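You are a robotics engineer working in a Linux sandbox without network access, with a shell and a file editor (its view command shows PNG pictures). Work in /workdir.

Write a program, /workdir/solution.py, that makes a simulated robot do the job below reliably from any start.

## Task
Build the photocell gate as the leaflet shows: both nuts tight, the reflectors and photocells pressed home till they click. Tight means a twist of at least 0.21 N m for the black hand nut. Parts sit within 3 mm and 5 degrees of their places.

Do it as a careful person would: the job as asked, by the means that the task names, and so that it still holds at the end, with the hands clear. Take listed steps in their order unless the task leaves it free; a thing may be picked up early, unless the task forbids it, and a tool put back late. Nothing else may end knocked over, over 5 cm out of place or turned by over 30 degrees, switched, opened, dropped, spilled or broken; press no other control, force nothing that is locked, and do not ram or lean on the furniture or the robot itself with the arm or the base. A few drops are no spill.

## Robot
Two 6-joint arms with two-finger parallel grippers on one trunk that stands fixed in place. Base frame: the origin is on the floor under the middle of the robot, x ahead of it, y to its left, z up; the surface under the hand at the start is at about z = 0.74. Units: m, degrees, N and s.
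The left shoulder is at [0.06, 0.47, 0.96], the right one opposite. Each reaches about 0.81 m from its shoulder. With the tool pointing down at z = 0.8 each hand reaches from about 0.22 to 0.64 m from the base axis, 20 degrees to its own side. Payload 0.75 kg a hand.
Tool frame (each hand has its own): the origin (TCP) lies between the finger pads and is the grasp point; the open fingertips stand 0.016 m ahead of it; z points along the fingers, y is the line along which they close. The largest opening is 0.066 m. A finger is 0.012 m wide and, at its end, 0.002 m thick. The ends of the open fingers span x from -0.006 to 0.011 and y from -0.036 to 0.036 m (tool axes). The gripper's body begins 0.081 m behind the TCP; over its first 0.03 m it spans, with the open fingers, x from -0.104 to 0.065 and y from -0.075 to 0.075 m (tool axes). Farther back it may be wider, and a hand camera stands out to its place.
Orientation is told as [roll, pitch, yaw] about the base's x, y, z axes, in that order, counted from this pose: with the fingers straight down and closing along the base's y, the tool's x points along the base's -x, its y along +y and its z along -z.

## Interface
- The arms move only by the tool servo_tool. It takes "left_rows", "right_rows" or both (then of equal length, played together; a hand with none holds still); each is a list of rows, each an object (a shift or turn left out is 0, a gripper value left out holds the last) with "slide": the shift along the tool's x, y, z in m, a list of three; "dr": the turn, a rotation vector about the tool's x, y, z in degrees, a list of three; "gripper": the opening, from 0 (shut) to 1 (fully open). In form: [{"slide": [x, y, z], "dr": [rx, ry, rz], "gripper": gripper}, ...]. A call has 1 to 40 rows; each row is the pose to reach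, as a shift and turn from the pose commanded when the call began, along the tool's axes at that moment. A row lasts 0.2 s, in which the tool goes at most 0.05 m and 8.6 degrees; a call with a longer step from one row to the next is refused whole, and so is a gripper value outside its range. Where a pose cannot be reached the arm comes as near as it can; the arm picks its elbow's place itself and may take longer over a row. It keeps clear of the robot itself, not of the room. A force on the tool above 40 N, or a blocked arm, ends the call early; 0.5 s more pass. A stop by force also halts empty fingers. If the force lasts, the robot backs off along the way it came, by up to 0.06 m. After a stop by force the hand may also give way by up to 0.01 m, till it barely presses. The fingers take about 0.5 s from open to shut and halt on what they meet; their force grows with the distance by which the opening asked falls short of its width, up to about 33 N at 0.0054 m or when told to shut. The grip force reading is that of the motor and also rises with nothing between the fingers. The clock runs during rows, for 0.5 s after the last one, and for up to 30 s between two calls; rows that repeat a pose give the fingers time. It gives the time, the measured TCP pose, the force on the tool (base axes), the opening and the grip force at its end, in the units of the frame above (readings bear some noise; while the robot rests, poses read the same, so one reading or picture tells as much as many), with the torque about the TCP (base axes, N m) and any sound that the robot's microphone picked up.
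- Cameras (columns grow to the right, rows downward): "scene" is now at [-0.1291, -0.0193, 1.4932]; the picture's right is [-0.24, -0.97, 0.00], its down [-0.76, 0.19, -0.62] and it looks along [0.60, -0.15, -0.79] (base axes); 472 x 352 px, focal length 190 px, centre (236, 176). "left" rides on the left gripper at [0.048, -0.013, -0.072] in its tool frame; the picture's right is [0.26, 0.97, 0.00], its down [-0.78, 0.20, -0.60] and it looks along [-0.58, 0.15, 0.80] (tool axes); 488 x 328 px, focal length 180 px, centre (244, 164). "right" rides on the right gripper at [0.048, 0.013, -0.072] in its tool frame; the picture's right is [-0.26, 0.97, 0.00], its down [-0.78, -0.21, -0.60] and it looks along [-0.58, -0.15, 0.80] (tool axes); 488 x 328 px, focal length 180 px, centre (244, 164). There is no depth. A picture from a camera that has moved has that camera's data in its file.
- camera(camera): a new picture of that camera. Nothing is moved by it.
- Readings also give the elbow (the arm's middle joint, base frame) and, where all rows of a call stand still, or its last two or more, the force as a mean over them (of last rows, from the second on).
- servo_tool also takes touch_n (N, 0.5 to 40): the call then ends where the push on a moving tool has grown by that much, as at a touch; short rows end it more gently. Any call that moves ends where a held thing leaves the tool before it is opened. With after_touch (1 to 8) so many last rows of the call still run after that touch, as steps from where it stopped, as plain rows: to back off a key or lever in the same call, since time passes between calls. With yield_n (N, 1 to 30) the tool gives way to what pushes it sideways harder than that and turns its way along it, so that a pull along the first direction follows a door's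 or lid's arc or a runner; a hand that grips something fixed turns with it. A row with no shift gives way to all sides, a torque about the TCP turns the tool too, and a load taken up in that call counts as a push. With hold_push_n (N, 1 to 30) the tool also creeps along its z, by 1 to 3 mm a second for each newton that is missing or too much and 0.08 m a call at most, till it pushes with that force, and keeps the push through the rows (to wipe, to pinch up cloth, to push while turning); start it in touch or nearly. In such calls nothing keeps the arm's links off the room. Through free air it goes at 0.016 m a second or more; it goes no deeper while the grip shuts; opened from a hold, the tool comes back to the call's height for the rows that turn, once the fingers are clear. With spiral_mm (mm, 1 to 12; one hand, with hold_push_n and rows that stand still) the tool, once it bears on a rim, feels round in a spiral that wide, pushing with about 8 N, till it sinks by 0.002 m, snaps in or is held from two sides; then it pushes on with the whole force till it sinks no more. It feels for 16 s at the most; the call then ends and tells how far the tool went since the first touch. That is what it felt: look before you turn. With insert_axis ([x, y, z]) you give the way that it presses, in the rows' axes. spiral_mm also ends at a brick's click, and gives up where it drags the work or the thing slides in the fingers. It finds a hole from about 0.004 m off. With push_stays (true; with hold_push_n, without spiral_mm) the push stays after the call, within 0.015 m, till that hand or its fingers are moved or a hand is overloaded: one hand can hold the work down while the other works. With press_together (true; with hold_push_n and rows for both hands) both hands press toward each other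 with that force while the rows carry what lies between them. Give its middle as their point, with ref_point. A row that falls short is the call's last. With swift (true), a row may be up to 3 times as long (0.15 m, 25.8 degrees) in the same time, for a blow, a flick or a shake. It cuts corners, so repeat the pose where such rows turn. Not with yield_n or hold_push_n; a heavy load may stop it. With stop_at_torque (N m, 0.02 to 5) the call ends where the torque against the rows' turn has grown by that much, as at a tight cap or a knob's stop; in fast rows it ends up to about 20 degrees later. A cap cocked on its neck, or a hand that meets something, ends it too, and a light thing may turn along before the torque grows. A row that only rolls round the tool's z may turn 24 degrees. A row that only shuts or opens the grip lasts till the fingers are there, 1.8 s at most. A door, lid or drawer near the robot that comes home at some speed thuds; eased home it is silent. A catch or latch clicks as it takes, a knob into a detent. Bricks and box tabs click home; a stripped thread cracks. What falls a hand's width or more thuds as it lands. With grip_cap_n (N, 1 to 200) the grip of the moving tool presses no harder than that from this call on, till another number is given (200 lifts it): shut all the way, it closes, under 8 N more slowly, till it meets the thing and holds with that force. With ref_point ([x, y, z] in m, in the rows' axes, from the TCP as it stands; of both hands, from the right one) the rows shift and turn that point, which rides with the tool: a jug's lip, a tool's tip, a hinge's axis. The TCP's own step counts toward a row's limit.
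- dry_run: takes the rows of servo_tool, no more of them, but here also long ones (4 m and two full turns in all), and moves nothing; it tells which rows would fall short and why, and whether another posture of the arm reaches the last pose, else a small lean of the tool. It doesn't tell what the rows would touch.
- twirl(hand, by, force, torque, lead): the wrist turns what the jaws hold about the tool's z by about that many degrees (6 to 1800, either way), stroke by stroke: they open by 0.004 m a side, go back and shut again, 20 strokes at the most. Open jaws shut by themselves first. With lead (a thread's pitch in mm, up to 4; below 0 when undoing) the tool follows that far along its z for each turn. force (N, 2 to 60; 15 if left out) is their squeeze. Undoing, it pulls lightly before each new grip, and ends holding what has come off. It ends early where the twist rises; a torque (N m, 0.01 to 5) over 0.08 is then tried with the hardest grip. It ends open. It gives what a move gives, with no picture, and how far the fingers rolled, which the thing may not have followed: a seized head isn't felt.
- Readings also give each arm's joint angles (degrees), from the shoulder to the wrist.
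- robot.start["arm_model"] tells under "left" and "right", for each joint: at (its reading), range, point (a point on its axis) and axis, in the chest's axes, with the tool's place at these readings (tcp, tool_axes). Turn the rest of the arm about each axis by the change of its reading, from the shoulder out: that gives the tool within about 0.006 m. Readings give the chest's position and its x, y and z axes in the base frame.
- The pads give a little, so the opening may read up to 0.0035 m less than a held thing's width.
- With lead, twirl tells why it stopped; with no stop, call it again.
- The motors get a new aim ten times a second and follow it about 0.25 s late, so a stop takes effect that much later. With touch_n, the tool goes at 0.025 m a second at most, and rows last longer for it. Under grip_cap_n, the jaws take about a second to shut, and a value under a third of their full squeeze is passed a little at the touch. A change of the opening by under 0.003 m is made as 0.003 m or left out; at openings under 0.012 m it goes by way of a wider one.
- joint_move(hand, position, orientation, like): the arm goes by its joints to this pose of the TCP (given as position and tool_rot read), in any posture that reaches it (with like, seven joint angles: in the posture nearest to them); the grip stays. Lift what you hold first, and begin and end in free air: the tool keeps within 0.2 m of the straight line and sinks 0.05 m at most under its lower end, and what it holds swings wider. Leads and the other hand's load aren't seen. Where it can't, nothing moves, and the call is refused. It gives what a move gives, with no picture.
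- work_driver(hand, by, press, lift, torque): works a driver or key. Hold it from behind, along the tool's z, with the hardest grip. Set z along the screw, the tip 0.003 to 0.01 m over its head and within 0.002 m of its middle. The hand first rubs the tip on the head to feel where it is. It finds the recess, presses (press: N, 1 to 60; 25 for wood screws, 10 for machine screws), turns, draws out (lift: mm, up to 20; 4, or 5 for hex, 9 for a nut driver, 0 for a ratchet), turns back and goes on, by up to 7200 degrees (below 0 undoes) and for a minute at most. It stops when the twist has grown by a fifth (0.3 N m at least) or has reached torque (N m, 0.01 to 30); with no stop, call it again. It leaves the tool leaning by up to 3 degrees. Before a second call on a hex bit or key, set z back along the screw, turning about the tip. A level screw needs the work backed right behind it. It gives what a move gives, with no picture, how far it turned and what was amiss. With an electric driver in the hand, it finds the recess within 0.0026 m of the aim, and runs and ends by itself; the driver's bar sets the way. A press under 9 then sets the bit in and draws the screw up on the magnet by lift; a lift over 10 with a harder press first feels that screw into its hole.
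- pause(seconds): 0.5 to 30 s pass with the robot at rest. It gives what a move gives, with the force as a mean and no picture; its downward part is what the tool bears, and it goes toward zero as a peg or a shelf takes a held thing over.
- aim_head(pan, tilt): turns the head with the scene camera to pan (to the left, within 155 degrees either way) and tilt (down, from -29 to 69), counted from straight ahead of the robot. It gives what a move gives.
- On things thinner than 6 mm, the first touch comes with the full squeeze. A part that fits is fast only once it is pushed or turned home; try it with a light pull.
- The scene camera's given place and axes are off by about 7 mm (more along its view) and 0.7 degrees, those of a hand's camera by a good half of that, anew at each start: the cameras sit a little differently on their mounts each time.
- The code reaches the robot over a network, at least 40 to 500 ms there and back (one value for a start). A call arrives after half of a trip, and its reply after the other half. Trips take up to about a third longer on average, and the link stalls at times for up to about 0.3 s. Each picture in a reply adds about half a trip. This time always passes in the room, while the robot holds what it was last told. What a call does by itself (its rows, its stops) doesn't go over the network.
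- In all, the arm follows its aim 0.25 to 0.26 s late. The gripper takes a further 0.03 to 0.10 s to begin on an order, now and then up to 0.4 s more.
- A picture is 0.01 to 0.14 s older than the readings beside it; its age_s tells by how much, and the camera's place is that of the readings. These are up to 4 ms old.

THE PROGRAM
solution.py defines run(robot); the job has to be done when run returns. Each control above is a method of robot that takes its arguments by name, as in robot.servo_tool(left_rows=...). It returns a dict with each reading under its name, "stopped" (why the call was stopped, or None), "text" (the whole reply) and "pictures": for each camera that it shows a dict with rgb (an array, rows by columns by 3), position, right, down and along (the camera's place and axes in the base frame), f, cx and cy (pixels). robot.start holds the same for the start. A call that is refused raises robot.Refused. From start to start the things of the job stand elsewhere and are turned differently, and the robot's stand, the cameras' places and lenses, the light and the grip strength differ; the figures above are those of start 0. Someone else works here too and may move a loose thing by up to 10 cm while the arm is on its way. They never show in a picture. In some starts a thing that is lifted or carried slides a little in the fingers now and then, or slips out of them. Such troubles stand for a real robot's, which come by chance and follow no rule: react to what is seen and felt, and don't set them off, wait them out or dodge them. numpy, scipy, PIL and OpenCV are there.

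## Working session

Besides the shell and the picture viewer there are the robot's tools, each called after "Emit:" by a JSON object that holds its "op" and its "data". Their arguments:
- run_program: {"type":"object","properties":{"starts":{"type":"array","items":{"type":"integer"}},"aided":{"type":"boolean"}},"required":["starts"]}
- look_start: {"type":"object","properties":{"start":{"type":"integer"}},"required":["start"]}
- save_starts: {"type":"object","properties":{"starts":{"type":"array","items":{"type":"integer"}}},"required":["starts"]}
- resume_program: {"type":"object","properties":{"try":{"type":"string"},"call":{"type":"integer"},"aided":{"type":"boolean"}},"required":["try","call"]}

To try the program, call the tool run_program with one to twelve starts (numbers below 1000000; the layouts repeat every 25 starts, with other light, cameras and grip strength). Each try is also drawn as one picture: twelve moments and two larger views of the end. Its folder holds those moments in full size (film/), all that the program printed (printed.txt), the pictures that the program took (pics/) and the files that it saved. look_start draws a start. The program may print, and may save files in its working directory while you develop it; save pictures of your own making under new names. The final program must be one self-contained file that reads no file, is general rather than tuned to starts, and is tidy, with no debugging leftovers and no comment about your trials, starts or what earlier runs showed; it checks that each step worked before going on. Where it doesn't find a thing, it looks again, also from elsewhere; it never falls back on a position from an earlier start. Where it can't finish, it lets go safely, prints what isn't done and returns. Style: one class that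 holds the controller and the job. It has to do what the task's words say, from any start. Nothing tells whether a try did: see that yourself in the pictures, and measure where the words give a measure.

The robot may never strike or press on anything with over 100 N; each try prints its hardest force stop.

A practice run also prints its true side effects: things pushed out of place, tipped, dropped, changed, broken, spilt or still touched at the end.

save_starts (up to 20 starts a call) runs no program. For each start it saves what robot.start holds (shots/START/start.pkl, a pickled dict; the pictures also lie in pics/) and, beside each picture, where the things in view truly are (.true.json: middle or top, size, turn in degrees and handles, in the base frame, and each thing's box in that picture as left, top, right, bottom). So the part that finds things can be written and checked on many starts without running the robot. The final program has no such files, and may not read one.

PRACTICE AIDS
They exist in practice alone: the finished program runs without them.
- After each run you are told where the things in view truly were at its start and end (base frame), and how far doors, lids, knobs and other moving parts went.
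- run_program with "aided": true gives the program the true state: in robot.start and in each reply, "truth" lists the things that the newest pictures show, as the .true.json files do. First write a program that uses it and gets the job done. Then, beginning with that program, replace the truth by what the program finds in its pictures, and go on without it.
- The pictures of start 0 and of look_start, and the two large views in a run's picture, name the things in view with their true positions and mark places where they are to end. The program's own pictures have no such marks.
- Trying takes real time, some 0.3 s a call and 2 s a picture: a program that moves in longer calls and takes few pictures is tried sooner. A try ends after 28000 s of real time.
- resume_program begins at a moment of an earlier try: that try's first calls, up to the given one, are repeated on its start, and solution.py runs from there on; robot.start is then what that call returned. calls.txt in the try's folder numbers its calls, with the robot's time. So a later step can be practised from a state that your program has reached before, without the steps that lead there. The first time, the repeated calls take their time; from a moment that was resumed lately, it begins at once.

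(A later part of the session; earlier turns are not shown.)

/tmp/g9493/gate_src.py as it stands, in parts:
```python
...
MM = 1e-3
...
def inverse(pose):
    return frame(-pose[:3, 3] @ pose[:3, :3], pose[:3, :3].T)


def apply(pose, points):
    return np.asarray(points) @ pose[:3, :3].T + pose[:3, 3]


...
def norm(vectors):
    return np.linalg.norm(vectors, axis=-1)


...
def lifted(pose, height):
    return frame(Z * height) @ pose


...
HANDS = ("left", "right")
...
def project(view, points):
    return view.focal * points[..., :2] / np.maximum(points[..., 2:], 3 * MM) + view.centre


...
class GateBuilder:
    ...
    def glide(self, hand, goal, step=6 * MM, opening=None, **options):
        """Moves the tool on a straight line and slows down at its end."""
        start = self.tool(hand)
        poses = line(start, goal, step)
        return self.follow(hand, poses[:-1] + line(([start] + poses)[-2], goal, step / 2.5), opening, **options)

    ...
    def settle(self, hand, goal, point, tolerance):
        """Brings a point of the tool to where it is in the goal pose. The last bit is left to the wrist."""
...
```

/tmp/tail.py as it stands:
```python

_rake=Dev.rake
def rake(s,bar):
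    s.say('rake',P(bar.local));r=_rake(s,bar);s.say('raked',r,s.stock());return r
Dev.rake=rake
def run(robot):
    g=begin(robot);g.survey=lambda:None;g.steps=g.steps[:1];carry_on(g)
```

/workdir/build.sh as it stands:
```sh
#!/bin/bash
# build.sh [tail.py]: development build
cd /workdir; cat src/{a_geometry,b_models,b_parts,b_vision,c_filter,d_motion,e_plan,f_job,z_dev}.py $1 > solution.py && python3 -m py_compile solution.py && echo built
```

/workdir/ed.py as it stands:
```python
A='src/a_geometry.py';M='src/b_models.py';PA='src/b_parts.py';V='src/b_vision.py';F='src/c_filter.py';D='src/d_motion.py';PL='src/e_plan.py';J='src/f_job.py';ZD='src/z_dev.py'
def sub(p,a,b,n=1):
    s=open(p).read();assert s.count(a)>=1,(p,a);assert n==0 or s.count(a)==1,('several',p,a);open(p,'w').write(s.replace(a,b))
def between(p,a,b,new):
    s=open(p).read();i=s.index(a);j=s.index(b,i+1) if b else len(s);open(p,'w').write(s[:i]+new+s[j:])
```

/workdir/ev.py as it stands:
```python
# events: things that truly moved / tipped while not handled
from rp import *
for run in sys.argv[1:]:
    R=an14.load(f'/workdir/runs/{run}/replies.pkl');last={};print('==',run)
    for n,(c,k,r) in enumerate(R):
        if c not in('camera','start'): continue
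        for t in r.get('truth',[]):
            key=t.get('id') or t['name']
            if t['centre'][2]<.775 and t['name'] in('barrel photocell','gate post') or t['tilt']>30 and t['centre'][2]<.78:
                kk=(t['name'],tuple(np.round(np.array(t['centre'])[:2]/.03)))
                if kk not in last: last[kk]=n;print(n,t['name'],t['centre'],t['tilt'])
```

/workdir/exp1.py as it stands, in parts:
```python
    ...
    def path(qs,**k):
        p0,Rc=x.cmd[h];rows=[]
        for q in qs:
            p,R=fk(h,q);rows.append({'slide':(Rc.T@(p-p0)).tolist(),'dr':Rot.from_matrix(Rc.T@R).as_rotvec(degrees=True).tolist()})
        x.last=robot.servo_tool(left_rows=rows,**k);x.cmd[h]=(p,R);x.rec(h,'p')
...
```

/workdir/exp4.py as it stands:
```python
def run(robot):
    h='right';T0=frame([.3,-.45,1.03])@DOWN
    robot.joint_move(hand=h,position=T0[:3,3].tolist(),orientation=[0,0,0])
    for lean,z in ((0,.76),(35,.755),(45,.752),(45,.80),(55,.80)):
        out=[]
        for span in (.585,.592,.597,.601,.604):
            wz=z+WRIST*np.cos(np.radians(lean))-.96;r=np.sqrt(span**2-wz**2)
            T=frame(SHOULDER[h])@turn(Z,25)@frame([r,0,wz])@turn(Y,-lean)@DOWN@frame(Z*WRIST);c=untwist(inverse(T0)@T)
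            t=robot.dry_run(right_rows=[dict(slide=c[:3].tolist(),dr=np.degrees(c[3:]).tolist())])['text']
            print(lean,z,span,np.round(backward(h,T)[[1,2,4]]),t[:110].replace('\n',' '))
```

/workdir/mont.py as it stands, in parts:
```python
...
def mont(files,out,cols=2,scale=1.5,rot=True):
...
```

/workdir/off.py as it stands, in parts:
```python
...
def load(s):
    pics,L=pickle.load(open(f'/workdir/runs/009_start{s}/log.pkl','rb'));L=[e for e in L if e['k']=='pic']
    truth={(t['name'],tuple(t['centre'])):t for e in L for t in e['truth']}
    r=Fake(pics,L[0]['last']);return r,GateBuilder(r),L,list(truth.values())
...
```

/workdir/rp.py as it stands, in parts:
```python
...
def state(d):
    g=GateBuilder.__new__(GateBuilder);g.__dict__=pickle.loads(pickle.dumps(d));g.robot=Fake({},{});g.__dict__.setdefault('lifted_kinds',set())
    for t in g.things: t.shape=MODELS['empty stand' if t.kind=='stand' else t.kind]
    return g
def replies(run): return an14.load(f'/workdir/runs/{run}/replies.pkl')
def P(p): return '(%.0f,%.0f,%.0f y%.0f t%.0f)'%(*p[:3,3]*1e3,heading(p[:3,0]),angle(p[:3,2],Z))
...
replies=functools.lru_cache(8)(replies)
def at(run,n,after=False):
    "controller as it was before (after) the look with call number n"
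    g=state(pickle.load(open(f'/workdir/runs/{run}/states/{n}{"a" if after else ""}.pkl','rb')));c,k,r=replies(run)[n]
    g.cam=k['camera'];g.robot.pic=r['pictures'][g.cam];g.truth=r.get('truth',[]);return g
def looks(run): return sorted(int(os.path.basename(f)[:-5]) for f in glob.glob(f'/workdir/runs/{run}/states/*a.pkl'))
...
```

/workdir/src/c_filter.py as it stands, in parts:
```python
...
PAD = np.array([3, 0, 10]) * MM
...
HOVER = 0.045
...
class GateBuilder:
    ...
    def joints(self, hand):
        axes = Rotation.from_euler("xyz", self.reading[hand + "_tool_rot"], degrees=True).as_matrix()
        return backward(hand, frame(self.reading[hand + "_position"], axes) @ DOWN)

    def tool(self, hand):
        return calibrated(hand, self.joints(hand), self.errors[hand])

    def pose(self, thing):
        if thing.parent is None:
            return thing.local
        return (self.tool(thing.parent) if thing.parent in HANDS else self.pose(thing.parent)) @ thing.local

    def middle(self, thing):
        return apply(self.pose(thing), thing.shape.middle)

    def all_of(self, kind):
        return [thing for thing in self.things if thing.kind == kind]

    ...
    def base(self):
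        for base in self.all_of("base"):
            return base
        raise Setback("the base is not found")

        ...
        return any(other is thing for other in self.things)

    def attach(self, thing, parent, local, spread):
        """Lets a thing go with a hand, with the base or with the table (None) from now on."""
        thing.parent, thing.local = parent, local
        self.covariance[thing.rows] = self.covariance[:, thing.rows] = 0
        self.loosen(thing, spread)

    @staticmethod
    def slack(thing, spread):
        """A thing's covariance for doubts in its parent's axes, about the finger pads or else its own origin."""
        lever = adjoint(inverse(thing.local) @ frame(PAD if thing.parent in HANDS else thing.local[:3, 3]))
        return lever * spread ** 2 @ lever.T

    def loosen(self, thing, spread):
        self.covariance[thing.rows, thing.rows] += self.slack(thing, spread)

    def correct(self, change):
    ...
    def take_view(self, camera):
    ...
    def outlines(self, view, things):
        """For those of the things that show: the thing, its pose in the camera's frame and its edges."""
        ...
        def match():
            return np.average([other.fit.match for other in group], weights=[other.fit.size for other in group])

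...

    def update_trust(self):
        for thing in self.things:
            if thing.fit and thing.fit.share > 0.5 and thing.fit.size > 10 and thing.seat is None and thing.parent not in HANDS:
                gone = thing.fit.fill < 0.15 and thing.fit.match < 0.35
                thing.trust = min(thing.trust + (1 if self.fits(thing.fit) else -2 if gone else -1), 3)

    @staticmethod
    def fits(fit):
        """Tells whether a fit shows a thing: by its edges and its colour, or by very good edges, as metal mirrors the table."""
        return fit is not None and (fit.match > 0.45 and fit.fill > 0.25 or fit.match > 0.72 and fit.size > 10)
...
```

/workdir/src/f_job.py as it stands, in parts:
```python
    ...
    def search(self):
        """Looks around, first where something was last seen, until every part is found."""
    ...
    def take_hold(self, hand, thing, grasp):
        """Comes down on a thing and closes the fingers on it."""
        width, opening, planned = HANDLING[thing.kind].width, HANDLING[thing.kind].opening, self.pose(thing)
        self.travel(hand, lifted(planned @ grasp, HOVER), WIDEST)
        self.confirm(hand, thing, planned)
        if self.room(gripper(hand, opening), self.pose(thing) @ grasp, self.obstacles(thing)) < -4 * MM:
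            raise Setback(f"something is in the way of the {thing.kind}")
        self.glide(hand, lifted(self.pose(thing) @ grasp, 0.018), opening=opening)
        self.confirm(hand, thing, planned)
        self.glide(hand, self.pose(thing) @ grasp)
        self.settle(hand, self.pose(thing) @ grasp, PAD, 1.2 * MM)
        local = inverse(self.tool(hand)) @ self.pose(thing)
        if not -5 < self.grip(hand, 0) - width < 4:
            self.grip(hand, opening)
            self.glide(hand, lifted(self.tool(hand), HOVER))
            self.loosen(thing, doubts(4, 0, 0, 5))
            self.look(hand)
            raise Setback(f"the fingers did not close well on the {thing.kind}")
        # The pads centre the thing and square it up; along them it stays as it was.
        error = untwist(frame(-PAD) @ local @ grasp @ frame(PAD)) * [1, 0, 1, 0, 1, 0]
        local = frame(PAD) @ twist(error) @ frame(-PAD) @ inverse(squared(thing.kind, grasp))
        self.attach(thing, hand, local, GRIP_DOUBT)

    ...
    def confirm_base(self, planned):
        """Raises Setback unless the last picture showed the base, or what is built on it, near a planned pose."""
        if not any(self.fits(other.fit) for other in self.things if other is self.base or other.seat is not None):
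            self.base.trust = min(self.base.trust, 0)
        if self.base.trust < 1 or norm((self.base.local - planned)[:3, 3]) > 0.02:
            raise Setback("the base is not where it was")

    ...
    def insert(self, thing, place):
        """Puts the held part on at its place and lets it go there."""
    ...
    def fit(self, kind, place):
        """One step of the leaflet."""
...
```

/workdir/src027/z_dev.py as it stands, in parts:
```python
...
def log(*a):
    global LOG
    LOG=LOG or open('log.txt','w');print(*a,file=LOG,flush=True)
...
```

```bash
cd /workdir; cat > sm.sh <<'E'
for d in runs/$1_*; do f=$d/log.txt; echo "== ${d#runs/} lined $(grep -c 'lined up' $f) feelF $(grep -c 'feel_in False' $f) pressF $(grep -c 'press_home False' $f) slid $(grep -c SLID $f) search $(grep -c '] search ' $f) tight $(grep -o 'TIGHT [0-9.-]*' $f | cut -c7- | tr '\n' ' ') rounds $(grep -c ' round ' $f)"; grep "thud\|crack" $f | cut -c1-200; done; python3 ev.py $(cd runs; ls -d $1_*) | grep -v "^=="
E
bash sm.sh 030; for s in 76 77 83 90; do echo "== $s"; grep -v "settle\|bear\|checkpoint\|round" runs/030_start$s/log.txt | grep -B3 -A4 "SETBACK" | cut -c1-300; done
```

```text
== 030_start72 lined 16 feelF 3 pressF 0 slid 3 search 0 tight 0.39 0.36  rounds 16
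== 030_start73 lined 13 feelF 0 pressF 0 slid 5 search 1 tight 0.40 0.42  rounds 16
== 030_start76 lined 16 feelF 3 pressF 0 slid 4 search 5 tight 0.42 0.35  rounds 16
== 030_start77 lined 30 feelF 17 pressF 0 slid 16 search 2 tight 0.38 0.36  rounds 17
== 030_start79 lined 13 feelF 0 pressF 0 slid 0 search 0 tight 0.34 0.34  rounds 16
== 030_start81 lined 15 feelF 2 pressF 0 slid 4 search 0 tight 0.37 0.37  rounds 16
== 030_start82 lined 14 feelF 1 pressF 0 slid 5 search 1 tight 0.35 0.34  rounds 16
== 030_start83 lined 21 feelF 8 pressF 0 slid 4 search 2 tight 0.40 0.35  rounds 17
== 030_start87 lined 21 feelF 8 pressF 0 slid 3 search 1 tight 0.36 0.42  rounds 16
== 030_start89 lined 13 feelF 0 pressF 0 slid 1 search 0 tight 0.38 0.37  rounds 16
== 030_start90 lined 18 feelF 5 pressF 0 slid 10 search 2 tight 0.35 0.35  rounds 16
== 030_start93 lined 23 feelF 10 pressF 0 slid 9 search 0 tight 0.37 0.37  rounds 16
0 barrel photocell [0.661, -0.349, 0.753] 90
756 barrel photocell [0.326, 0.012, 0.767] 91
668 barrel photocell [0.327, -0.156, 0.753] 84
== 76
[411 762s]   accept? bar est [ -0.1   0.9 135.5] z-axis [0.2 0.6] yaw 0.3 fit 0.96 0.97 0.68 TRUE [  1.    0.1 135. ] tilt 0 yaw 0
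[411 762s] DONE bar 0
[412 764s] pick right nut (423,-71,740 y0 t0) lean 0
SETBACK the nut is not where it was
[418 781s] search ['nut']
[421 786s] searched [] bas(358,277,741 y-94 t0)t3 nut(640,-373,740 y1 t0)t3 pho(380,-131,740 y0 t0)t3 pho(627,-347,752 y93 t90)t3 pho(286,-334,740 y1 t0)t3 nut(330,-62,740 y-0 t0)t1
[422 788s] pick right nut (640,-373,740 y1 t0) lean 5
[430 802s]   holds 29.2 in hand off [ 0.2 -0.1 -1.6  0.4  0.1 -0.2] 0.82 0.89
--
[744 1627s] pick right photocell (627,-346,752 y93 t90) lean 20
[754 1645s]   holds 16.5 in hand off [0.8 0.3 1.4 0.5 0.7 0.5] 0.70 0.86
[761 1660s]   put at (319,-17,753 y150 t90) now (315,-19,753 y151 t90) 0.45 0.54
SETBACK no photocell can be got hold of
[761 1660s] search ['photocell']
[764 1673s] searched [] bas(358,278,741 y-94 t0)t3 pho(322,-22,754 y156 t90)t1
[765 1674s] pick left photocell (322,-22,754 y156 t90) lean 33
SETBACK the photocell is not where it was
[769 1682s] search ['photocell']
[771 1686s] searched [] bas(358,278,741 y-94 t0)t3 pho(322,-23,751 y154 t94)t1
[772 1688s] pick left photocell (322,-23,751 y154 t94) lean 49
SETBACK the photocell is not where it was
[776 1697s] search ['photocell']
[778 1705s] searched [] bas(358,278,741 y-94 t0)t3 pho(322,-23,751 y154 t94)t1
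[779 1706s] pick left photocell (322,-23,751 y154 t94) lean 49
[788 1722s]   SLID photocell [-6.3  0.2 -3.1 -1.7  7.5 -0.2] 1 0.77 0.50
== 77
[329 556s]   holds 31.6 in hand off [-1.  -0.1  0.6 -0.5 -0.5  0.1] 0.90 0.96
[336 572s]   lined up [0. 0.] bar est [ -0.1   0.4 168.4] z-axis [-0.4  0.4] yaw -0.1 fit 0.89 0.96 0.57 TRUE [ -1.    0.3 169. ] tilt 1 yaw 0
[342 585s]   feel_in False sunk -0.1
SETBACK the base is not where it was
[352 602s]   put at (520,420,740 y174 t0) now (518,420,740 y174 t0) 0.99 0.97
[352 602s] search ['base']
[357 610s] searched [] bas(355,338,742 y107 t0)t1 bar(518,421,740 y174 t0)t3 nut(337,-48,740 y1 t0)t3 nut(677,-196,740 y0 t0)t3 pho(371,11,740 y-1 t0)t3 pho(478,-271,740 y-2 t0)t3 pho(360,-238,740 y-1 t0)t3
[358 612s] pick left bar (518,421,740 y174 t0) lean 0
[367 626s]   SLID bar [-1.9  0.  -0.4 -0.3 -0.5 -0.1] 1 0.91 0.97
[367 626s]   holds 31.6 in hand off [-1.   0.  -2.1 -0.3 -0.6 -0.1] 0.91 0.97
SETBACK the base is not where it was
[379 651s]   put at (520,420,740 y174 t0) now (517,420,740 y174 t0) 0.98 0.97
[379 651s] search ['base']
[384 659s] searched [] bas(355,338,742 y107 t0)t1 bar(517,421,740 y174 t0)t3 nut(337,-48,740 y1 t0)t3 nut(677,-196,740 y0 t0)t3 pho(371,12,740 y-1 t0)t3 pho(478,-271,740 y-2 t0)t3 pho(360,-238,740 y-1 t0)t3
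[385 661s] pick left bar (517,421,740 y174 t0) lean 0
== 83
[107 191s]   accept? reflector est [-52.    0.3  20.9] z-axis [-0.4  0.9] yaw 0.1 fit 0.89 0.99 1.00 TRUE [-52.    0.3  21. ] tilt 0 yaw 18
[107 191s] DONE reflector -52
[108 192s] pick right reflector (419,-227,739 y-0 t0) lean 0
SETBACK the reflector is not where it was
[111 201s] search ['reflector']
[113 204s] searched [] bas(361,343,741 y112 t0)t3 pos(572,238,745 y89 t0)t3 pos(572,290,745 y90 t0)t3 bar(596,53,739 y92 t0)t3 blo(492,351,740 y158 t0)t3 ref(328,-387,740 y0 t0)t2 nut(376,82,740 y4 t0)t3 nut(622,-387,740 y1 t0)t3 blo(677,344,740 y42 t0)t3 pho(391,-29,740 y-1 t0)t3 pho(566,-260,741 y
[114 206s] pick right reflector (328,-387,740 y0 t0) lean 0
[122 218s]   holds 28.9 in hand off [-0.8 -0.   1.2 -0.5 -0.1  0.1] 0.95 0.98
--
[660 1413s]   accept? photocell est [-52.5  -0.  144.7] z-axis [-0.2 -0.3] yaw -0.1 fit 0.80 0.50 0.67 TRUE [-52.    0.3 145. ] tilt 0 yaw -30
[660 1413s] DONE photocell -52
[661 1415s] pick right photocell (266,-136,740 y-1 t0) lean 0
SETBACK the photocell is not where it was
[666 1426s] search ['photocell']
[668 1430s] searched [] bas(362,343,741 y112 t0)t3 pho(567,-261,742 y-1 t0)t3 pho(293,-149,753 y72 t88)t1
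[669 1432s] pick right photocell (567,-261,742 y-1 t0) lean 0
[682 1452s]   SLID photocell [ 1.1  0.2 -0.4  1.3 -2.5 -0. ] 1 0.65 0.64
== 90
[27 67s] survey [] bas(326,108,741 y93 t0)t3 pos(557,241,746 y90 t0)t3 pos(557,293,746 y90 t0)t3 bar(523,68,740 y94 t0)t3 ref(441,-43,740 y1 t0)t3 ref(670,-375,740 y0 t0)t3 ref(601,-17,740 y0 t0)t3 pho(506,-248,740 y0 t0)t3 nut(475,-388,740 y-0 t0)t3 nut(485,-101,740 y0 t0)t3 blo(422,230,740 y69 t0)
[27 67s] tow base (326,108,741 y93 t0) 12.7 ('left', '(323,272,741 y92 t0)', [])
  [41] servo_tool: stopped in row 1 (left hand): the held thing left the tool; the commanded pose is now the measured one
SETBACK the base slipped out of the fingers
[42 93s] search ['base']
[45 98s] searched [] pos(557,241,746 y90 t0)t3 pos(557,293,746 y90 t0)t3 bar(523,68,740 y94 t0)t3 ref(440,-43,740 y1 t0)t3 ref(670,-375,740 y0 t0)t3 ref(601,-17,740 y0 t0)t3 pho(506,-248,740 y-0 t0)t3 nut(475,-388,740 y-0 t0)t3 nut(484,-102,740 y0 t0)t3 blo(422,230,740 y69 t0)t3 blo(482,266,740 y93 
[46 101s] pick right reflector (440,-43,740 y1 t0) lean 0
[57 125s]   holds 28.6 in hand off [ 0.9 -0.   0.7 -0.2  0.1 -0.2] 0.96 0.99
--
[246 522s] DONE post 108
[247 524s] pick left block (422,231,740 y69 t0) lean 0
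  [255] servo_tool: stopped in row 7 (left hand): the held thing left the tool; the commanded pose is now the measured one
SETBACK the block slipped out of the fingers
[256 546s] search ['block']
[259 552s] searched [] bar(523,69,740 y94 t0)t3 pho(506,-247,740 y-0 t0)t3 nut(475,-387,740 y0 t0)t3 nut(485,-101,740 y1 t0)t3 blo(482,267,740 y93 t0)t3 pho(444,-174,740 y-2 t0)t3 pho(487,-320,740 y0 t0)t3 bas(322,250,742 y91 t0)t3 blo(416,238,740 y68 t0)t1
[260 554s] pick left block (482,267,740 y93 t0) lean 0
[268 568s]   SLID block [-2.   0.  -2.3  0.2  0.9 -0.2] 1 0.88 0.92
```

```bash
cd /workdir; cat mont.py; cat > /tmp/a.py <<'E'
import sys,time;sys.path.insert(0,'/workdir')
from rp import *
from mont import mont
run='030_start77'
L=[n for n in looks(run) if 329<=n<=392]
for n in L:
    g=at(run,n,True)
    print(n,g.cam,' | '.join(f'{t.kind[:4]} t{t.trust} {t.fit.match:.2f} {t.fit.fill:.2f} s{t.fit.size:.0f} sh{t.fit.share:.2f}' for t in g.things if t.fit and t.kind in('base','post','block','reflector','bar')),P(g.base.local))
L=[n for n in looks('030_start83') if 655<=n<=668];print(L)
mont([f'runs/{run}/seen/{n:04d}.jpg' for n in looks(run) if 331<=n<=346][:4]+[f'runs/030_start83/seen/{n:04d}.jpg' for n in L[-3:-1]],'/tmp/m.png',2,.8)
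E
python3 /tmp/a.py
```

```text
import sys,cv2,numpy as np
def mont(files,out,cols=2,scale=1.5,rot=True):
    ims=[]
    for f in files:
        im=cv2.imread(f) if isinstance(f,str) else f
        if rot and isinstance(f,str) and 'scene' not in f and 'film' not in f: im=im[::-1,::-1].copy()
        im=cv2.resize(im,None,fx=scale,fy=scale,interpolation=cv2.INTER_CUBIC)
        if isinstance(f,str): cv2.putText(im,f.split('/')[-1][:-4],(3,14),0,0.5,(0,255,255),1)
        ims.append(im)
    H=max(i.shape[0] for i in ims);W=max(i.shape[1] for i in ims)
    rows=(len(ims)+cols-1)//cols
    M=np.zeros((rows*H,cols*W,3),np.uint8)
    for k,i in enumerate(ims): M[k//cols*H:k//cols*H+i.shape[0],k%cols*W:k%cols*W+i.shape[1]]=i
    cv2.imwrite(out,M)
if __name__=='__main__':
    mont(sys.argv[4:],sys.argv[1],int(sys.argv[2]),float(sys.argv[3]))
329 left bar t3 0.90 0.96 s188 sh0.57 (354,338,742 y107 t0)
331 left base t3 1.00 0.98 s32 sh0.11 | post t3 0.87 0.65 s28 sh0.42 | post t3 0.87 0.84 s37 sh0.51 | bar t3 0.89 0.97 s186 sh0.57 | bloc t3 1.00 0.95 s10 sh0.11 | bloc t3 1.00 0.96 s10 sh0.15 (354,338,742 y107 t0)
334 left base t3 1.00 0.64 s34 sh0.08 | bar t3 0.89 0.96 s187 sh0.57 (354,338,742 y107 t0)
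345 left bar t3 0.90 0.96 s187 sh0.57 (354,338,742 y107 t0)
347 left bar t3 0.93 0.97 s187 sh0.57 (354,338,742 y107 t0)
352 left bar t3 0.99 0.97 s202 sh0.63 (354,338,742 y107 t0)
354 left base t0 0.98 0.84 s111 sh0.44 | post t3 1.00 0.36 s8 sh0.11 | post t3 0.92 0.76 s46 sh0.75 | bar t3 0.92 0.94 s108 sh0.94 | bloc t3 0.98 0.98 s59 sh0.74 | bloc t3 1.00 0.96 s21 sh0.30 | refl t3 0.97 0.99 s21 sh1.00 | refl t3 0.89 0.99 s22 sh1.00 | refl t3 0.98 0.99 s24 sh1.00 (355,338,742 y107 t0)
357 scene base t1 0.91 0.85 s58 sh0.64 | post t3 0.86 0.62 s12 sh0.67 | post t3 0.84 0.87 s16 sh0.66 | bar t3 0.95 0.95 s50 sh1.00 | bloc t3 0.91 0.95 s17 sh0.79 | bloc t3 0.92 0.72 s14 sh0.72 | refl t3 0.79 0.97 s7 sh1.00 | refl t3 0.75 0.97 s7 sh1.00 | refl t3 0.79 0.97 s7 sh1.00 (355,338,742 y107 t0)
360 left bar t3 0.99 0.97 s206 sh0.65 (355,338,742 y107 t0)
362 left bar t3 0.97 0.97 s210 sh0.65 (355,338,742 y107 t0)
367 left bar t3 0.91 0.97 s187 sh0.57 (355,338,742 y107 t0)
369 left base t1 1.00 0.98 s32 sh0.11 | post t3 0.87 0.75 s26 sh0.38 | post t3 0.87 0.84 s36 sh0.47 | bar t3 0.89 0.96 s188 sh0.57 | bloc t3 1.00 0.91 s10 sh0.10 | bloc t3 0.99 0.93 s9 sh0.14 (355,338,742 y107 t0)
372 left bar t3 0.89 0.96 s186 sh0.56 (355,338,742 y107 t0)
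374 left bar t3 0.92 0.97 s188 sh0.57 (355,338,742 y107 t0)
379 left bar t3 0.98 0.97 s207 sh0.64 (355,338,742 y107 t0)
381 left base t0 0.97 0.82 s112 sh0.44 | post t3 1.00 0.40 s9 sh0.13 | post t3 0.95 0.75 s47 sh0.75 | bar t3 0.90 0.93 s105 sh0.91 | bloc t3 0.99 0.98 s59 sh0.74 | bloc t3 1.00 0.96 s22 sh0.31 | refl t3 0.96 0.99 s21 sh1.00 | refl t3 0.89 0.99 s22 sh1.00 | refl t3 0.94 0.99 s24 sh1.00 (355,338,742 y107 t0)
384 scene base t1 0.91 0.86 s58 sh0.65 | post t3 0.88 0.57 s12 sh0.66 | post t3 0.85 0.82 s16 sh0.66 | bar t3 0.94 0.96 s50 sh1.00 | bloc t3 0.89 0.95 s17 sh0.79 | bloc t3 0.95 0.72 s14 sh0.71 | refl t3 0.78 0.97 s7 sh1.00 | refl t3 0.74 0.97 s7 sh1.00 | refl t3 0.78 0.97 s7 sh1.00 (355,338,742 y107 t0)
387 left bar t3 0.97 0.97 s211 sh0.67 (355,338,742 y107 t0)
389 left bar t3 0.96 0.97 s210 sh0.65 (355,338,742 y107 t0)
[660, 664, 666, 668]
```

View /tmp/m.png

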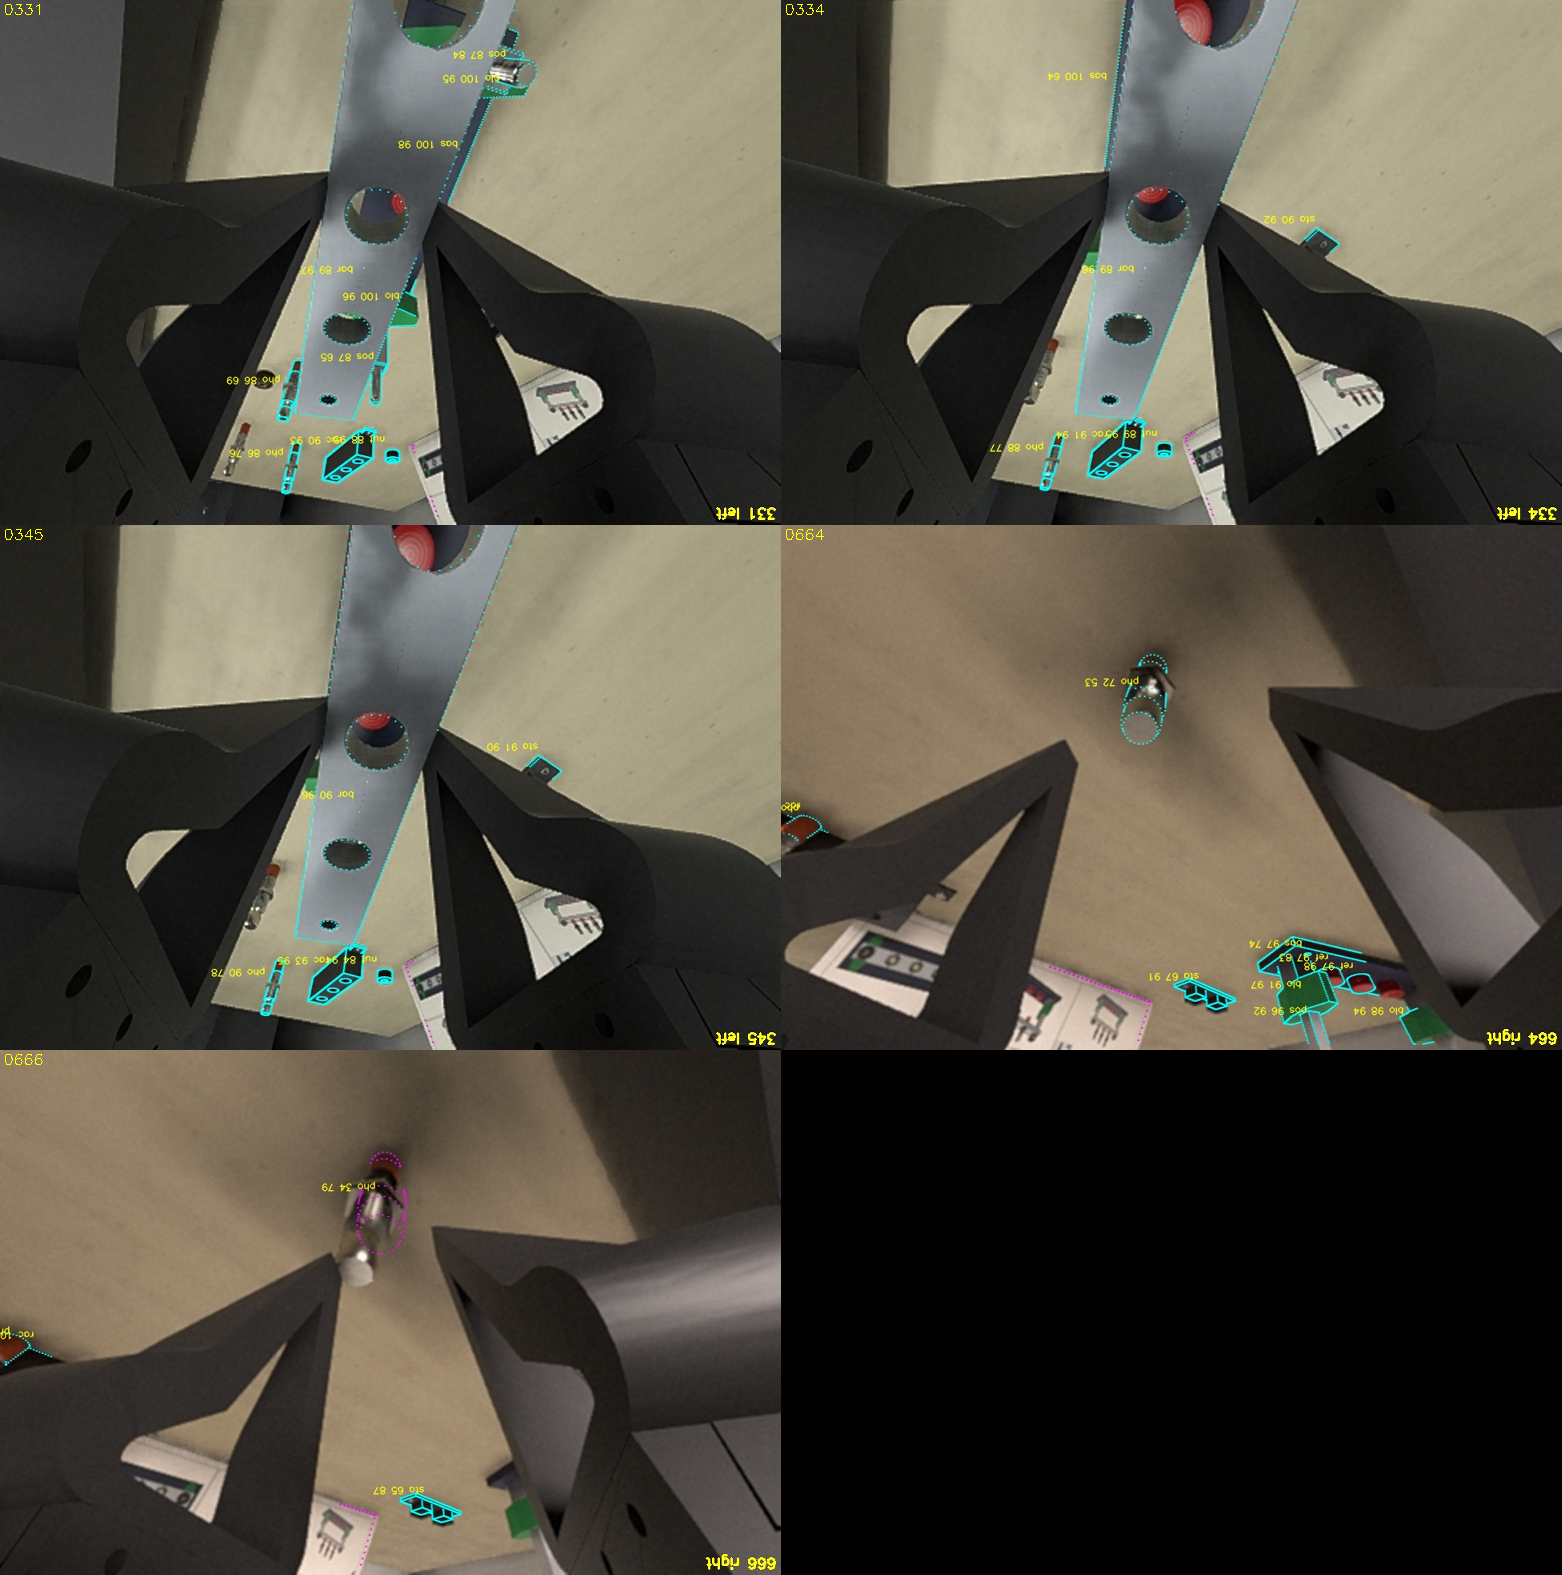

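```bash
cd /workdir; cat > /tmp/a.py <<'E'
import sys,time;sys.path.insert(0,'/workdir')
from rp import *
np.set_printoptions(precision=1,suppress=True)
run='030_start83';R=replies(run)
g=at(run,664,False);t0=min(g.all_of('photocell'),key=lambda t:norm(g.middle(t)[:2]-[.27,-.13]));print('before',P(t0.local))
g=at(run,664,True);t=min(g.all_of('photocell'),key=lambda t:norm(g.middle(t)[:2]-[.27,-.13]));print(P(t.local),[x for x in g.truth if 'photoc' in x['name']])
for k in range(662,667):
    c,a,r=R[k]
    if c=='servo_tool':
        g.reading={**g.reading,**r};T=inverse(g.tool('right'))@t.local
        print(k,c,len(a.get('right_rows',[])),apply(T,[0,0,.085])*1e3,apply(T,[0,0,.0])*1e3,r['right_gripper_width'],r['stopped'],g.joints('right'),g.aim_known)
# over all picks: sideways miss at the two looks
import glob,re
for run in sorted(os.path.basename(d) for d in glob.glob('runs/030_*')+glob.glob('runs/027_*')):
    out=[];L=looks(run)
    for m in re.finditer(r'\[(\d+) \d+s\] pick (\w+) (photocell|post) \((-?\d+),(-?\d+),(\d+) y\S+ t[0-3]\) lean 0',open(f'runs/{run}/log.txt').read()):
        n,h=int(m[1]),m[2];ls=[k for k in L if k>n][:2];o=[]
        for k in ls:
            g=state(pickle.load(open(f'/workdir/runs/{run}/states/{k}a.pkl','rb')));t=min(g.all_of(m[3]),key=lambda t:norm(g.middle(t)[:2]-[int(m[4])/1e3,int(m[5])/1e3]))
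            o.append(apply(inverse(g.tool(h))@g.pose(t),[0,0,.085])[1]*1e3)
        out.append('%.0f/%.0f'%tuple(o))
    print(run,*out)
E
python3 /tmp/a.py
```

```text
before (266,-136,740 y-1 t0)
(265,-137,740 y-1 t0) [{'name': 'barrel photocell', 'centre': [0.369, 0.299, 0.885], 'size': [0.025, 0.025, 0.085], 'yaw': -97.0, 'tilt': 0, 'foot_top_z': [0.843, 0.928]}, {'name': 'barrel photocell', 'centre': [0.557, -0.253, 0.785], 'size': [0.025, 0.025, 0.085], 'yaw': -104.0, 'tilt': 2, 'foot_top_z': [0.742, 0.828]}, {'name': 'barrel photocell', 'centre': [0.258, -0.132, 0.783], 'size': [0.025, 0.025, 0.085], 'yaw': 173.0, 'tilt': 0, 'foot_top_z': [0.74, 0.825]}]
662 servo_tool 0 [ 31.1 311.1 207.2] [ 32.2 311.1 292.2] 0.066 None [  9.8 -26.4 120.8  -4.4  82.8   8.8] {'left': True, 'right': True}
663 servo_tool 21 [  1.1 -10.6  27.7] [  0.7 -10.9 112.7] 0.066 None [ 63.2  18.1 108.2  -4.   52.5   3. ] {'left': True, 'right': True}
665 servo_tool 7 [10.7  0.9 15. ] [14.3  1.2 99.9] 0.0325 None [ 61.8  19.4 109.1  -4.8  47.7   2.3] {'left': True, 'right': True}
027_start49 -0/-0 -0/1 -1/-0 1/1 1/0 0/1 2/2 -0/-1 -2/1
027_start50 0/2 -0/-0 -1/-1 1/0 1/-1 5/1 -1/-1 5/0
027_start53 0/2 0/1 3/2 1/1 3/1 3/2 3/2
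027_start55 1/-0 -0/-1 0/0 -0/0 1/1 -0/1
027_start59 1/0 -2/-0 -3/-2 2/1 -1/-1 4/1 -0/-1 3/1
027_start60 -1/1 -1/-1 1/1 0/0 0/2 4/1
027_start61 -1/-0 -3/-2 -0/-1 3/2 -2/-1 2/2 2/1
027_start63 -0/1 1/1 -2/-3 -2/0 -3/-2 4/1 2/1
027_start66 -1/0 -2/-1
027_start67 1/-1 3/-0 -0/-0
027_start69 -1/2 1/-0 -3/-0 -0/1 1/0 1/0
027_start71 1/1 -1/-1 0/-0 2/0 2/2 1/-0 2/0
030_start72 -0/0 -2/-1 3/2 3/2 2/1 0/2 3/1
030_start73 -0/-0 0/-0 -1/-0 3/1 -1/0 3/1 -2/0
030_start76 2/0 -1/-0 -2/-2 2/2 -1/1 4/2 0/-0
030_start77 -1/0 -1/-1 2/-0 -0/1 2/0 2/2 4/-0
030_start79 1/0 -1/1 -1/0 -1/-0 2/1 2/2
030_start81 -1/0 -3/-0 -1/-0 2/-0 1/1 4/1 5/1
030_start82 1/0 -2/-1 -1/0 1/1 4/2 2/0
030_start83 0/0 -1/0 -3/-2 -11/1 -1/-3 2/-1 -0/0
030_start87 -2/1 -3/0 -4/-3 -0/0 2/1 0/-0 3/1
030_start89 0/1 -1/-2 -2/-2 0/0 -3/-3 1/1 -0/-0 1/0
030_start90 -1/-0 -4/-1 -6/-5 1/0 -8/-6 3/1 -3/-4 5/0
030_start93 0/1 1/-1 2/2 3/1 2/3 1/-1 1/0
```

```bash
cd /workdir; python3 - <<'E'
from ed import *
sub(J,'''        """Raises Setback unless the last picture showed the base, or what is built on it, near a planned pose."""
        if not any(self.fits(other.fit) for other in self.things if other is self.base or other.seat is not None):
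''','''        """Raises Setback if the last picture speaks against the base, with what is built on it, being near a planned pose."""
        shown = [other.fit for other in self.things if other.fit and (other is self.base or other.seat is not None)]
        if sum(fit.size for fit in shown) > 20 and not any(map(self.fits, shown)):
''')
between(F,'''    def update_trust(self):''','''    @staticmethod
    def fits''','''    def update_trust(self):
        for thing in self.things:
            fit = thing.fit
            if fit and thing.seat is None and thing.parent not in HANDS:
                if fit.share > 0.5 and fit.size > 10 or fit.size > 50 and self.fits(fit):
                    gone = fit.fill < 0.15 and fit.match < 0.35
                    thing.trust = min(thing.trust + (1 if self.fits(fit) else -2 if gone else -1), 3)

''')
sub(J,'''        self.glide(hand, lifted(self.pose(thing) @ grasp, 0.018), opening=opening)
''','''        if norm((self.pose(thing) @ grasp - self.tool(hand))[:2, 3]) > 4.5 * MM:
            self.settle(hand, lifted(self.pose(thing) @ grasp, HOVER), PAD, 3 * MM)
        self.glide(hand, lifted(self.pose(thing) @ grasp, 0.018), opening=opening)
''')
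E
cat > tr.py <<'E'
import sys,glob,re,collections
C=collections.defaultdict(list)
for p in sys.argv[1:]:
  for f in sorted(glob.glob(f'/workdir/runs/{p}_*/log.txt')):
    n=0
    for l in open(f):
        if 'lined up' in l: n+=1
        m=re.search(r'DONE (\w+) (\S+)',l)
        if m: C[m[1]].append((n,f.split('/')[-2],m[2]));n=0
for k,v in C.items(): print(k,sorted(collections.Counter(x[0] for x in v).items()),[x for x in v if x[0]>=5])
E
python3 tr.py 027 030; grep -v "settle\|checkpoint\|round" runs/030_start77/log.txt | grep "lined up\|feel_in" | cut -c1-200 | tail -42
```

```text
reflector [(1, 70), (2, 2)] []
post [(1, 48)] []
block [(1, 47), (2, 1)] []
bar [(1, 12), (2, 5), (3, 2), (4, 1), (5, 1), (6, 1), (7, 1)] [(5, '027_start49', '0'), (7, '027_start61', '0'), (6, '030_start87', '0')]
nut [(1, 43), (2, 2), (4, 1)] []
photocell [(1, 52), (2, 3), (3, 4), (4, 5), (5, 1), (8, 4)] [(5, '027_start55', '-52'), (8, '027_start55', '52'), (8, '030_start77', '0'), (8, '030_start77', '52'), (8, '030_start83', '-52')]
[433 738s]   lined up [0. 0.] nut est [-108.8   -0.1  170.2] z-axis [0.4 0.1] yaw 0.0 fit 0.87 0.86 0.71 TRUE [-107.3    1.4  171. ] tilt 1 yaw -26
[435 742s]   feel_in True sunk 6.3
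[560 1100s]   lined up [0. 0.] nut est [108.1  -0.1 169.5] z-axis [-0.2 -0. ] yaw 14.9 fit 0.91 0.95 0.73 TRUE [107.2   1.7 170. ] tilt 1 yaw 15
[563 1107s]   feel_in True sunk 5.2
[652 1371s]   lined up [0. 0.] photocell est [-51.3   0.1 190.7] z-axis [ 0.1 -0.1] yaw 15.3 fit 0.77 0.63 0.76 TRUE [-49.7   1.6 192. ] tilt 0 yaw -25
[654 1374s]   feel_in False sunk 1.3
[662 1385s]   lined up [0. 0.] photocell est [-51.3  -0.2 190.2] z-axis [0. 0.] yaw 15.4 fit 0.78 0.61 0.74 TRUE [-49.7   1.6 191. ] tilt 3 yaw -27
[664 1388s]   feel_in False sunk 0.6
[667 1391s]   lined up [1.1 0.5] photocell est [-51.7  -0.9 190.6] z-axis [-0.4 -0.7] yaw 14.7 fit 0.80 0.59 0.74 TRUE [-50.    0.6 192. ] tilt 1 yaw -28
[672 1398s]   feel_in True sunk 9.8
[715 1478s]   lined up [0. 0.] photocell est [  0.6   0.4 190.5] z-axis [0.3 0.1] yaw 30.0 fit 0.72 0.67 0.74 TRUE [  2.1   3.5 192. ] tilt 0 yaw 27
[717 1480s]   feel_in False sunk 1.1
[722 1487s]   lined up [0. 0.] photocell est [  0.6   0.1 191.2] z-axis [-0.1  0. ] yaw 30.1 fit 0.71 0.64 0.75 TRUE [ -0.4   2.2 193. ] tilt 0 yaw 27
[724 1490s]   feel_in False sunk 1.5
[728 1494s]   lined up [1.1 0.5] photocell est [  0.5  -1.2 187.8] z-axis [0.1 0.1] yaw 30.0 fit 0.75 0.66 0.74 TRUE [  1.8   2.6 193. ] tilt 1 yaw 27
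[732 1499s]   feel_in False sunk 5.9
[738 1507s]   lined up [-1.4  0.5] photocell est [  0.8   1.8 190.5] z-axis [0.1 0.1] yaw 29.8 fit 0.76 0.68 0.74 TRUE [  1.5   4.8 192. ] tilt 0 yaw 27
[740 1510s]   feel_in False sunk 1.7
[744 1515s]   lined up [ 0.8 -1.5] photocell est [ -1.6   0.  190.5] z-axis [-0.2 -0.3] yaw 30.0 fit 0.76 0.65 0.74 TRUE [ -0.1   3.2 192. ] tilt 1 yaw 27
[746 1518s]   feel_in False sunk 1.9
[751 1524s]   lined up [0.5 1.8] photocell est [  2.4  -0.8 191.7] z-axis [0.4 0.4] yaw 29.8 fit 0.78 0.65 0.74 TRUE [  2.1   3.5 194. ] tilt 1 yaw 28
[753 1527s]   feel_in False sunk 1.3
[760 1536s]   lined up [-1.8 -1.1] photocell est [ -1.1   1.8 190.9] z-axis [-0.6 -0.5] yaw 30.0 fit 0.77 0.63 0.74 TRUE [  1.5   4.8 193. ] tilt 1 yaw 28
[763 1540s]   feel_in False sunk 1.4
[766 1543s]   lined up [ 2.2 -0.4] photocell est [ -1.   -2.  191.2] z-axis [-0.6 -0.7] yaw 30.3 fit 0.84 0.63 0.75 TRUE [  0.   0. 193.] tilt 1 yaw 28
[769 1547s]   feel_in True sunk 8.5
[811 1626s]   lined up [0. 0.] photocell est [ 52.7   0.8 190.3] z-axis [0.3 0. ] yaw -29.9 fit 0.79 0.64 0.74 TRUE [ 54.3   3.3 192. ] tilt 0 yaw -30
[814 1630s]   feel_in False sunk 1.8
[822 1641s]   lined up [0. 0.] photocell est [ 52.1   0.9 187.9] z-axis [0.2 0.3] yaw -30.0 fit 0.81 0.67 0.76 TRUE [ 54.    2.3 196. ] tilt 0 yaw -31
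[825 1644s]   feel_in False sunk 1.8
[828 1647s]   lined up [1.1 0.5] photocell est [ 52.8  -0.8 191.6] z-axis [-0.1 -0.7] yaw -30.0 fit 0.86 0.63 0.76 TRUE [ 54.    2.3 193. ] tilt 1 yaw -31
[831 1652s]   feel_in False sunk 2.1
[836 1658s]   lined up [-1.4  0.5] photocell est [ 53.2   1.6 190.7] z-axis [-0.5  0. ] yaw -30.3 fit 0.84 0.67 0.77 TRUE [ 54.    5.5 193. ] tilt 0 yaw -31
[838 1661s]   feel_in False sunk 1.6
[841 1664s]   lined up [ 0.8 -1.5] photocell est [ 50.7   0.5 191.8] z-axis [-0.2 -0.1] yaw -30.1 fit 0.82 0.66 0.77 TRUE [ 52.1   2.9 194. ] tilt 0 yaw -31
[844 1669s]   feel_in False sunk 2.2
[849 1675s]   lined up [0.5 1.8] photocell est [ 53.9  -0.3 190.7] z-axis [ 0.1 -0.1] yaw -30.0 fit 0.79 0.65 0.76 TRUE [ 56.2   2.7 193. ] tilt 0 yaw -31
[852 1680s]   feel_in False sunk 2.2
[860 1690s]   lined up [-1.8 -1.1] photocell est [ 51.5   2.5 188.4] z-axis [-0.1  0.3] yaw -29.7 fit 0.87 0.67 0.79 TRUE [ 52.3   7.  193. ] tilt 0 yaw -31
[862 1693s]   feel_in False sunk 1.9
[870 1703s]   lined up [ 2.2 -0.4] photocell est [ 51.4  -2.3 190.5] z-axis [0.  0.7] yaw -29.8 fit 0.86 0.62 0.78 TRUE [ 52.8   1.6 193. ] tilt 1 yaw -32
[874 1709s]   feel_in True sunk 8.6
```

```bash
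cd /workdir; ./build.sh; cat > /tmp/a.py <<'E'
import sys,time;sys.path.insert(0,'/workdir')
from rp import *
from mont import mont
ims=[]
for run,n in (('030_start77',715),('030_start77',811),('027_start55',625),('030_start83',None)):
    L=looks(run)
    if n is None:
        import re;n=int([re.match(r'\[(\d+)',l)[1] for l in open(f'runs/{run}/log.txt') if 'lined up' in l and 'photocell' in l][0])
    n=max(k for k in L if k<=n);g=at(run,n,True);g.robot.n=n
    v=g.take_view('left');s=5
    m=cv2.resize(g.robot.pic['rgb'][...,::-1],None,fx=s,fy=s,interpolation=cv2.INTER_CUBIC);m=(255*(m/255.)**.7).astype(np.uint8)
    for t,pose,e in g.outlines(v,g.things):
        for u in e.pixels: cv2.circle(m,tuple(int(round(((a+.5)*s-.5)*16)) for a in u),16,(255,255,0) if t.parent!='left' else (0,255,0),-1,cv2.LINE_AA,4)
        if t.parent=='left': c=project(v,apply(pose,[0,0,.03]))*s
    x,y=c.astype(int);ims.append(m[max(y-330,0):y+370,x-330:x+330][::-1,::-1].copy());print(run,n)
mont(ims,'/tmp/m.png',2,1)
E
python3 /tmp/a.py
```

```text
built
030_start77 714
030_start77 809
027_start55 624
030_start83 595
```

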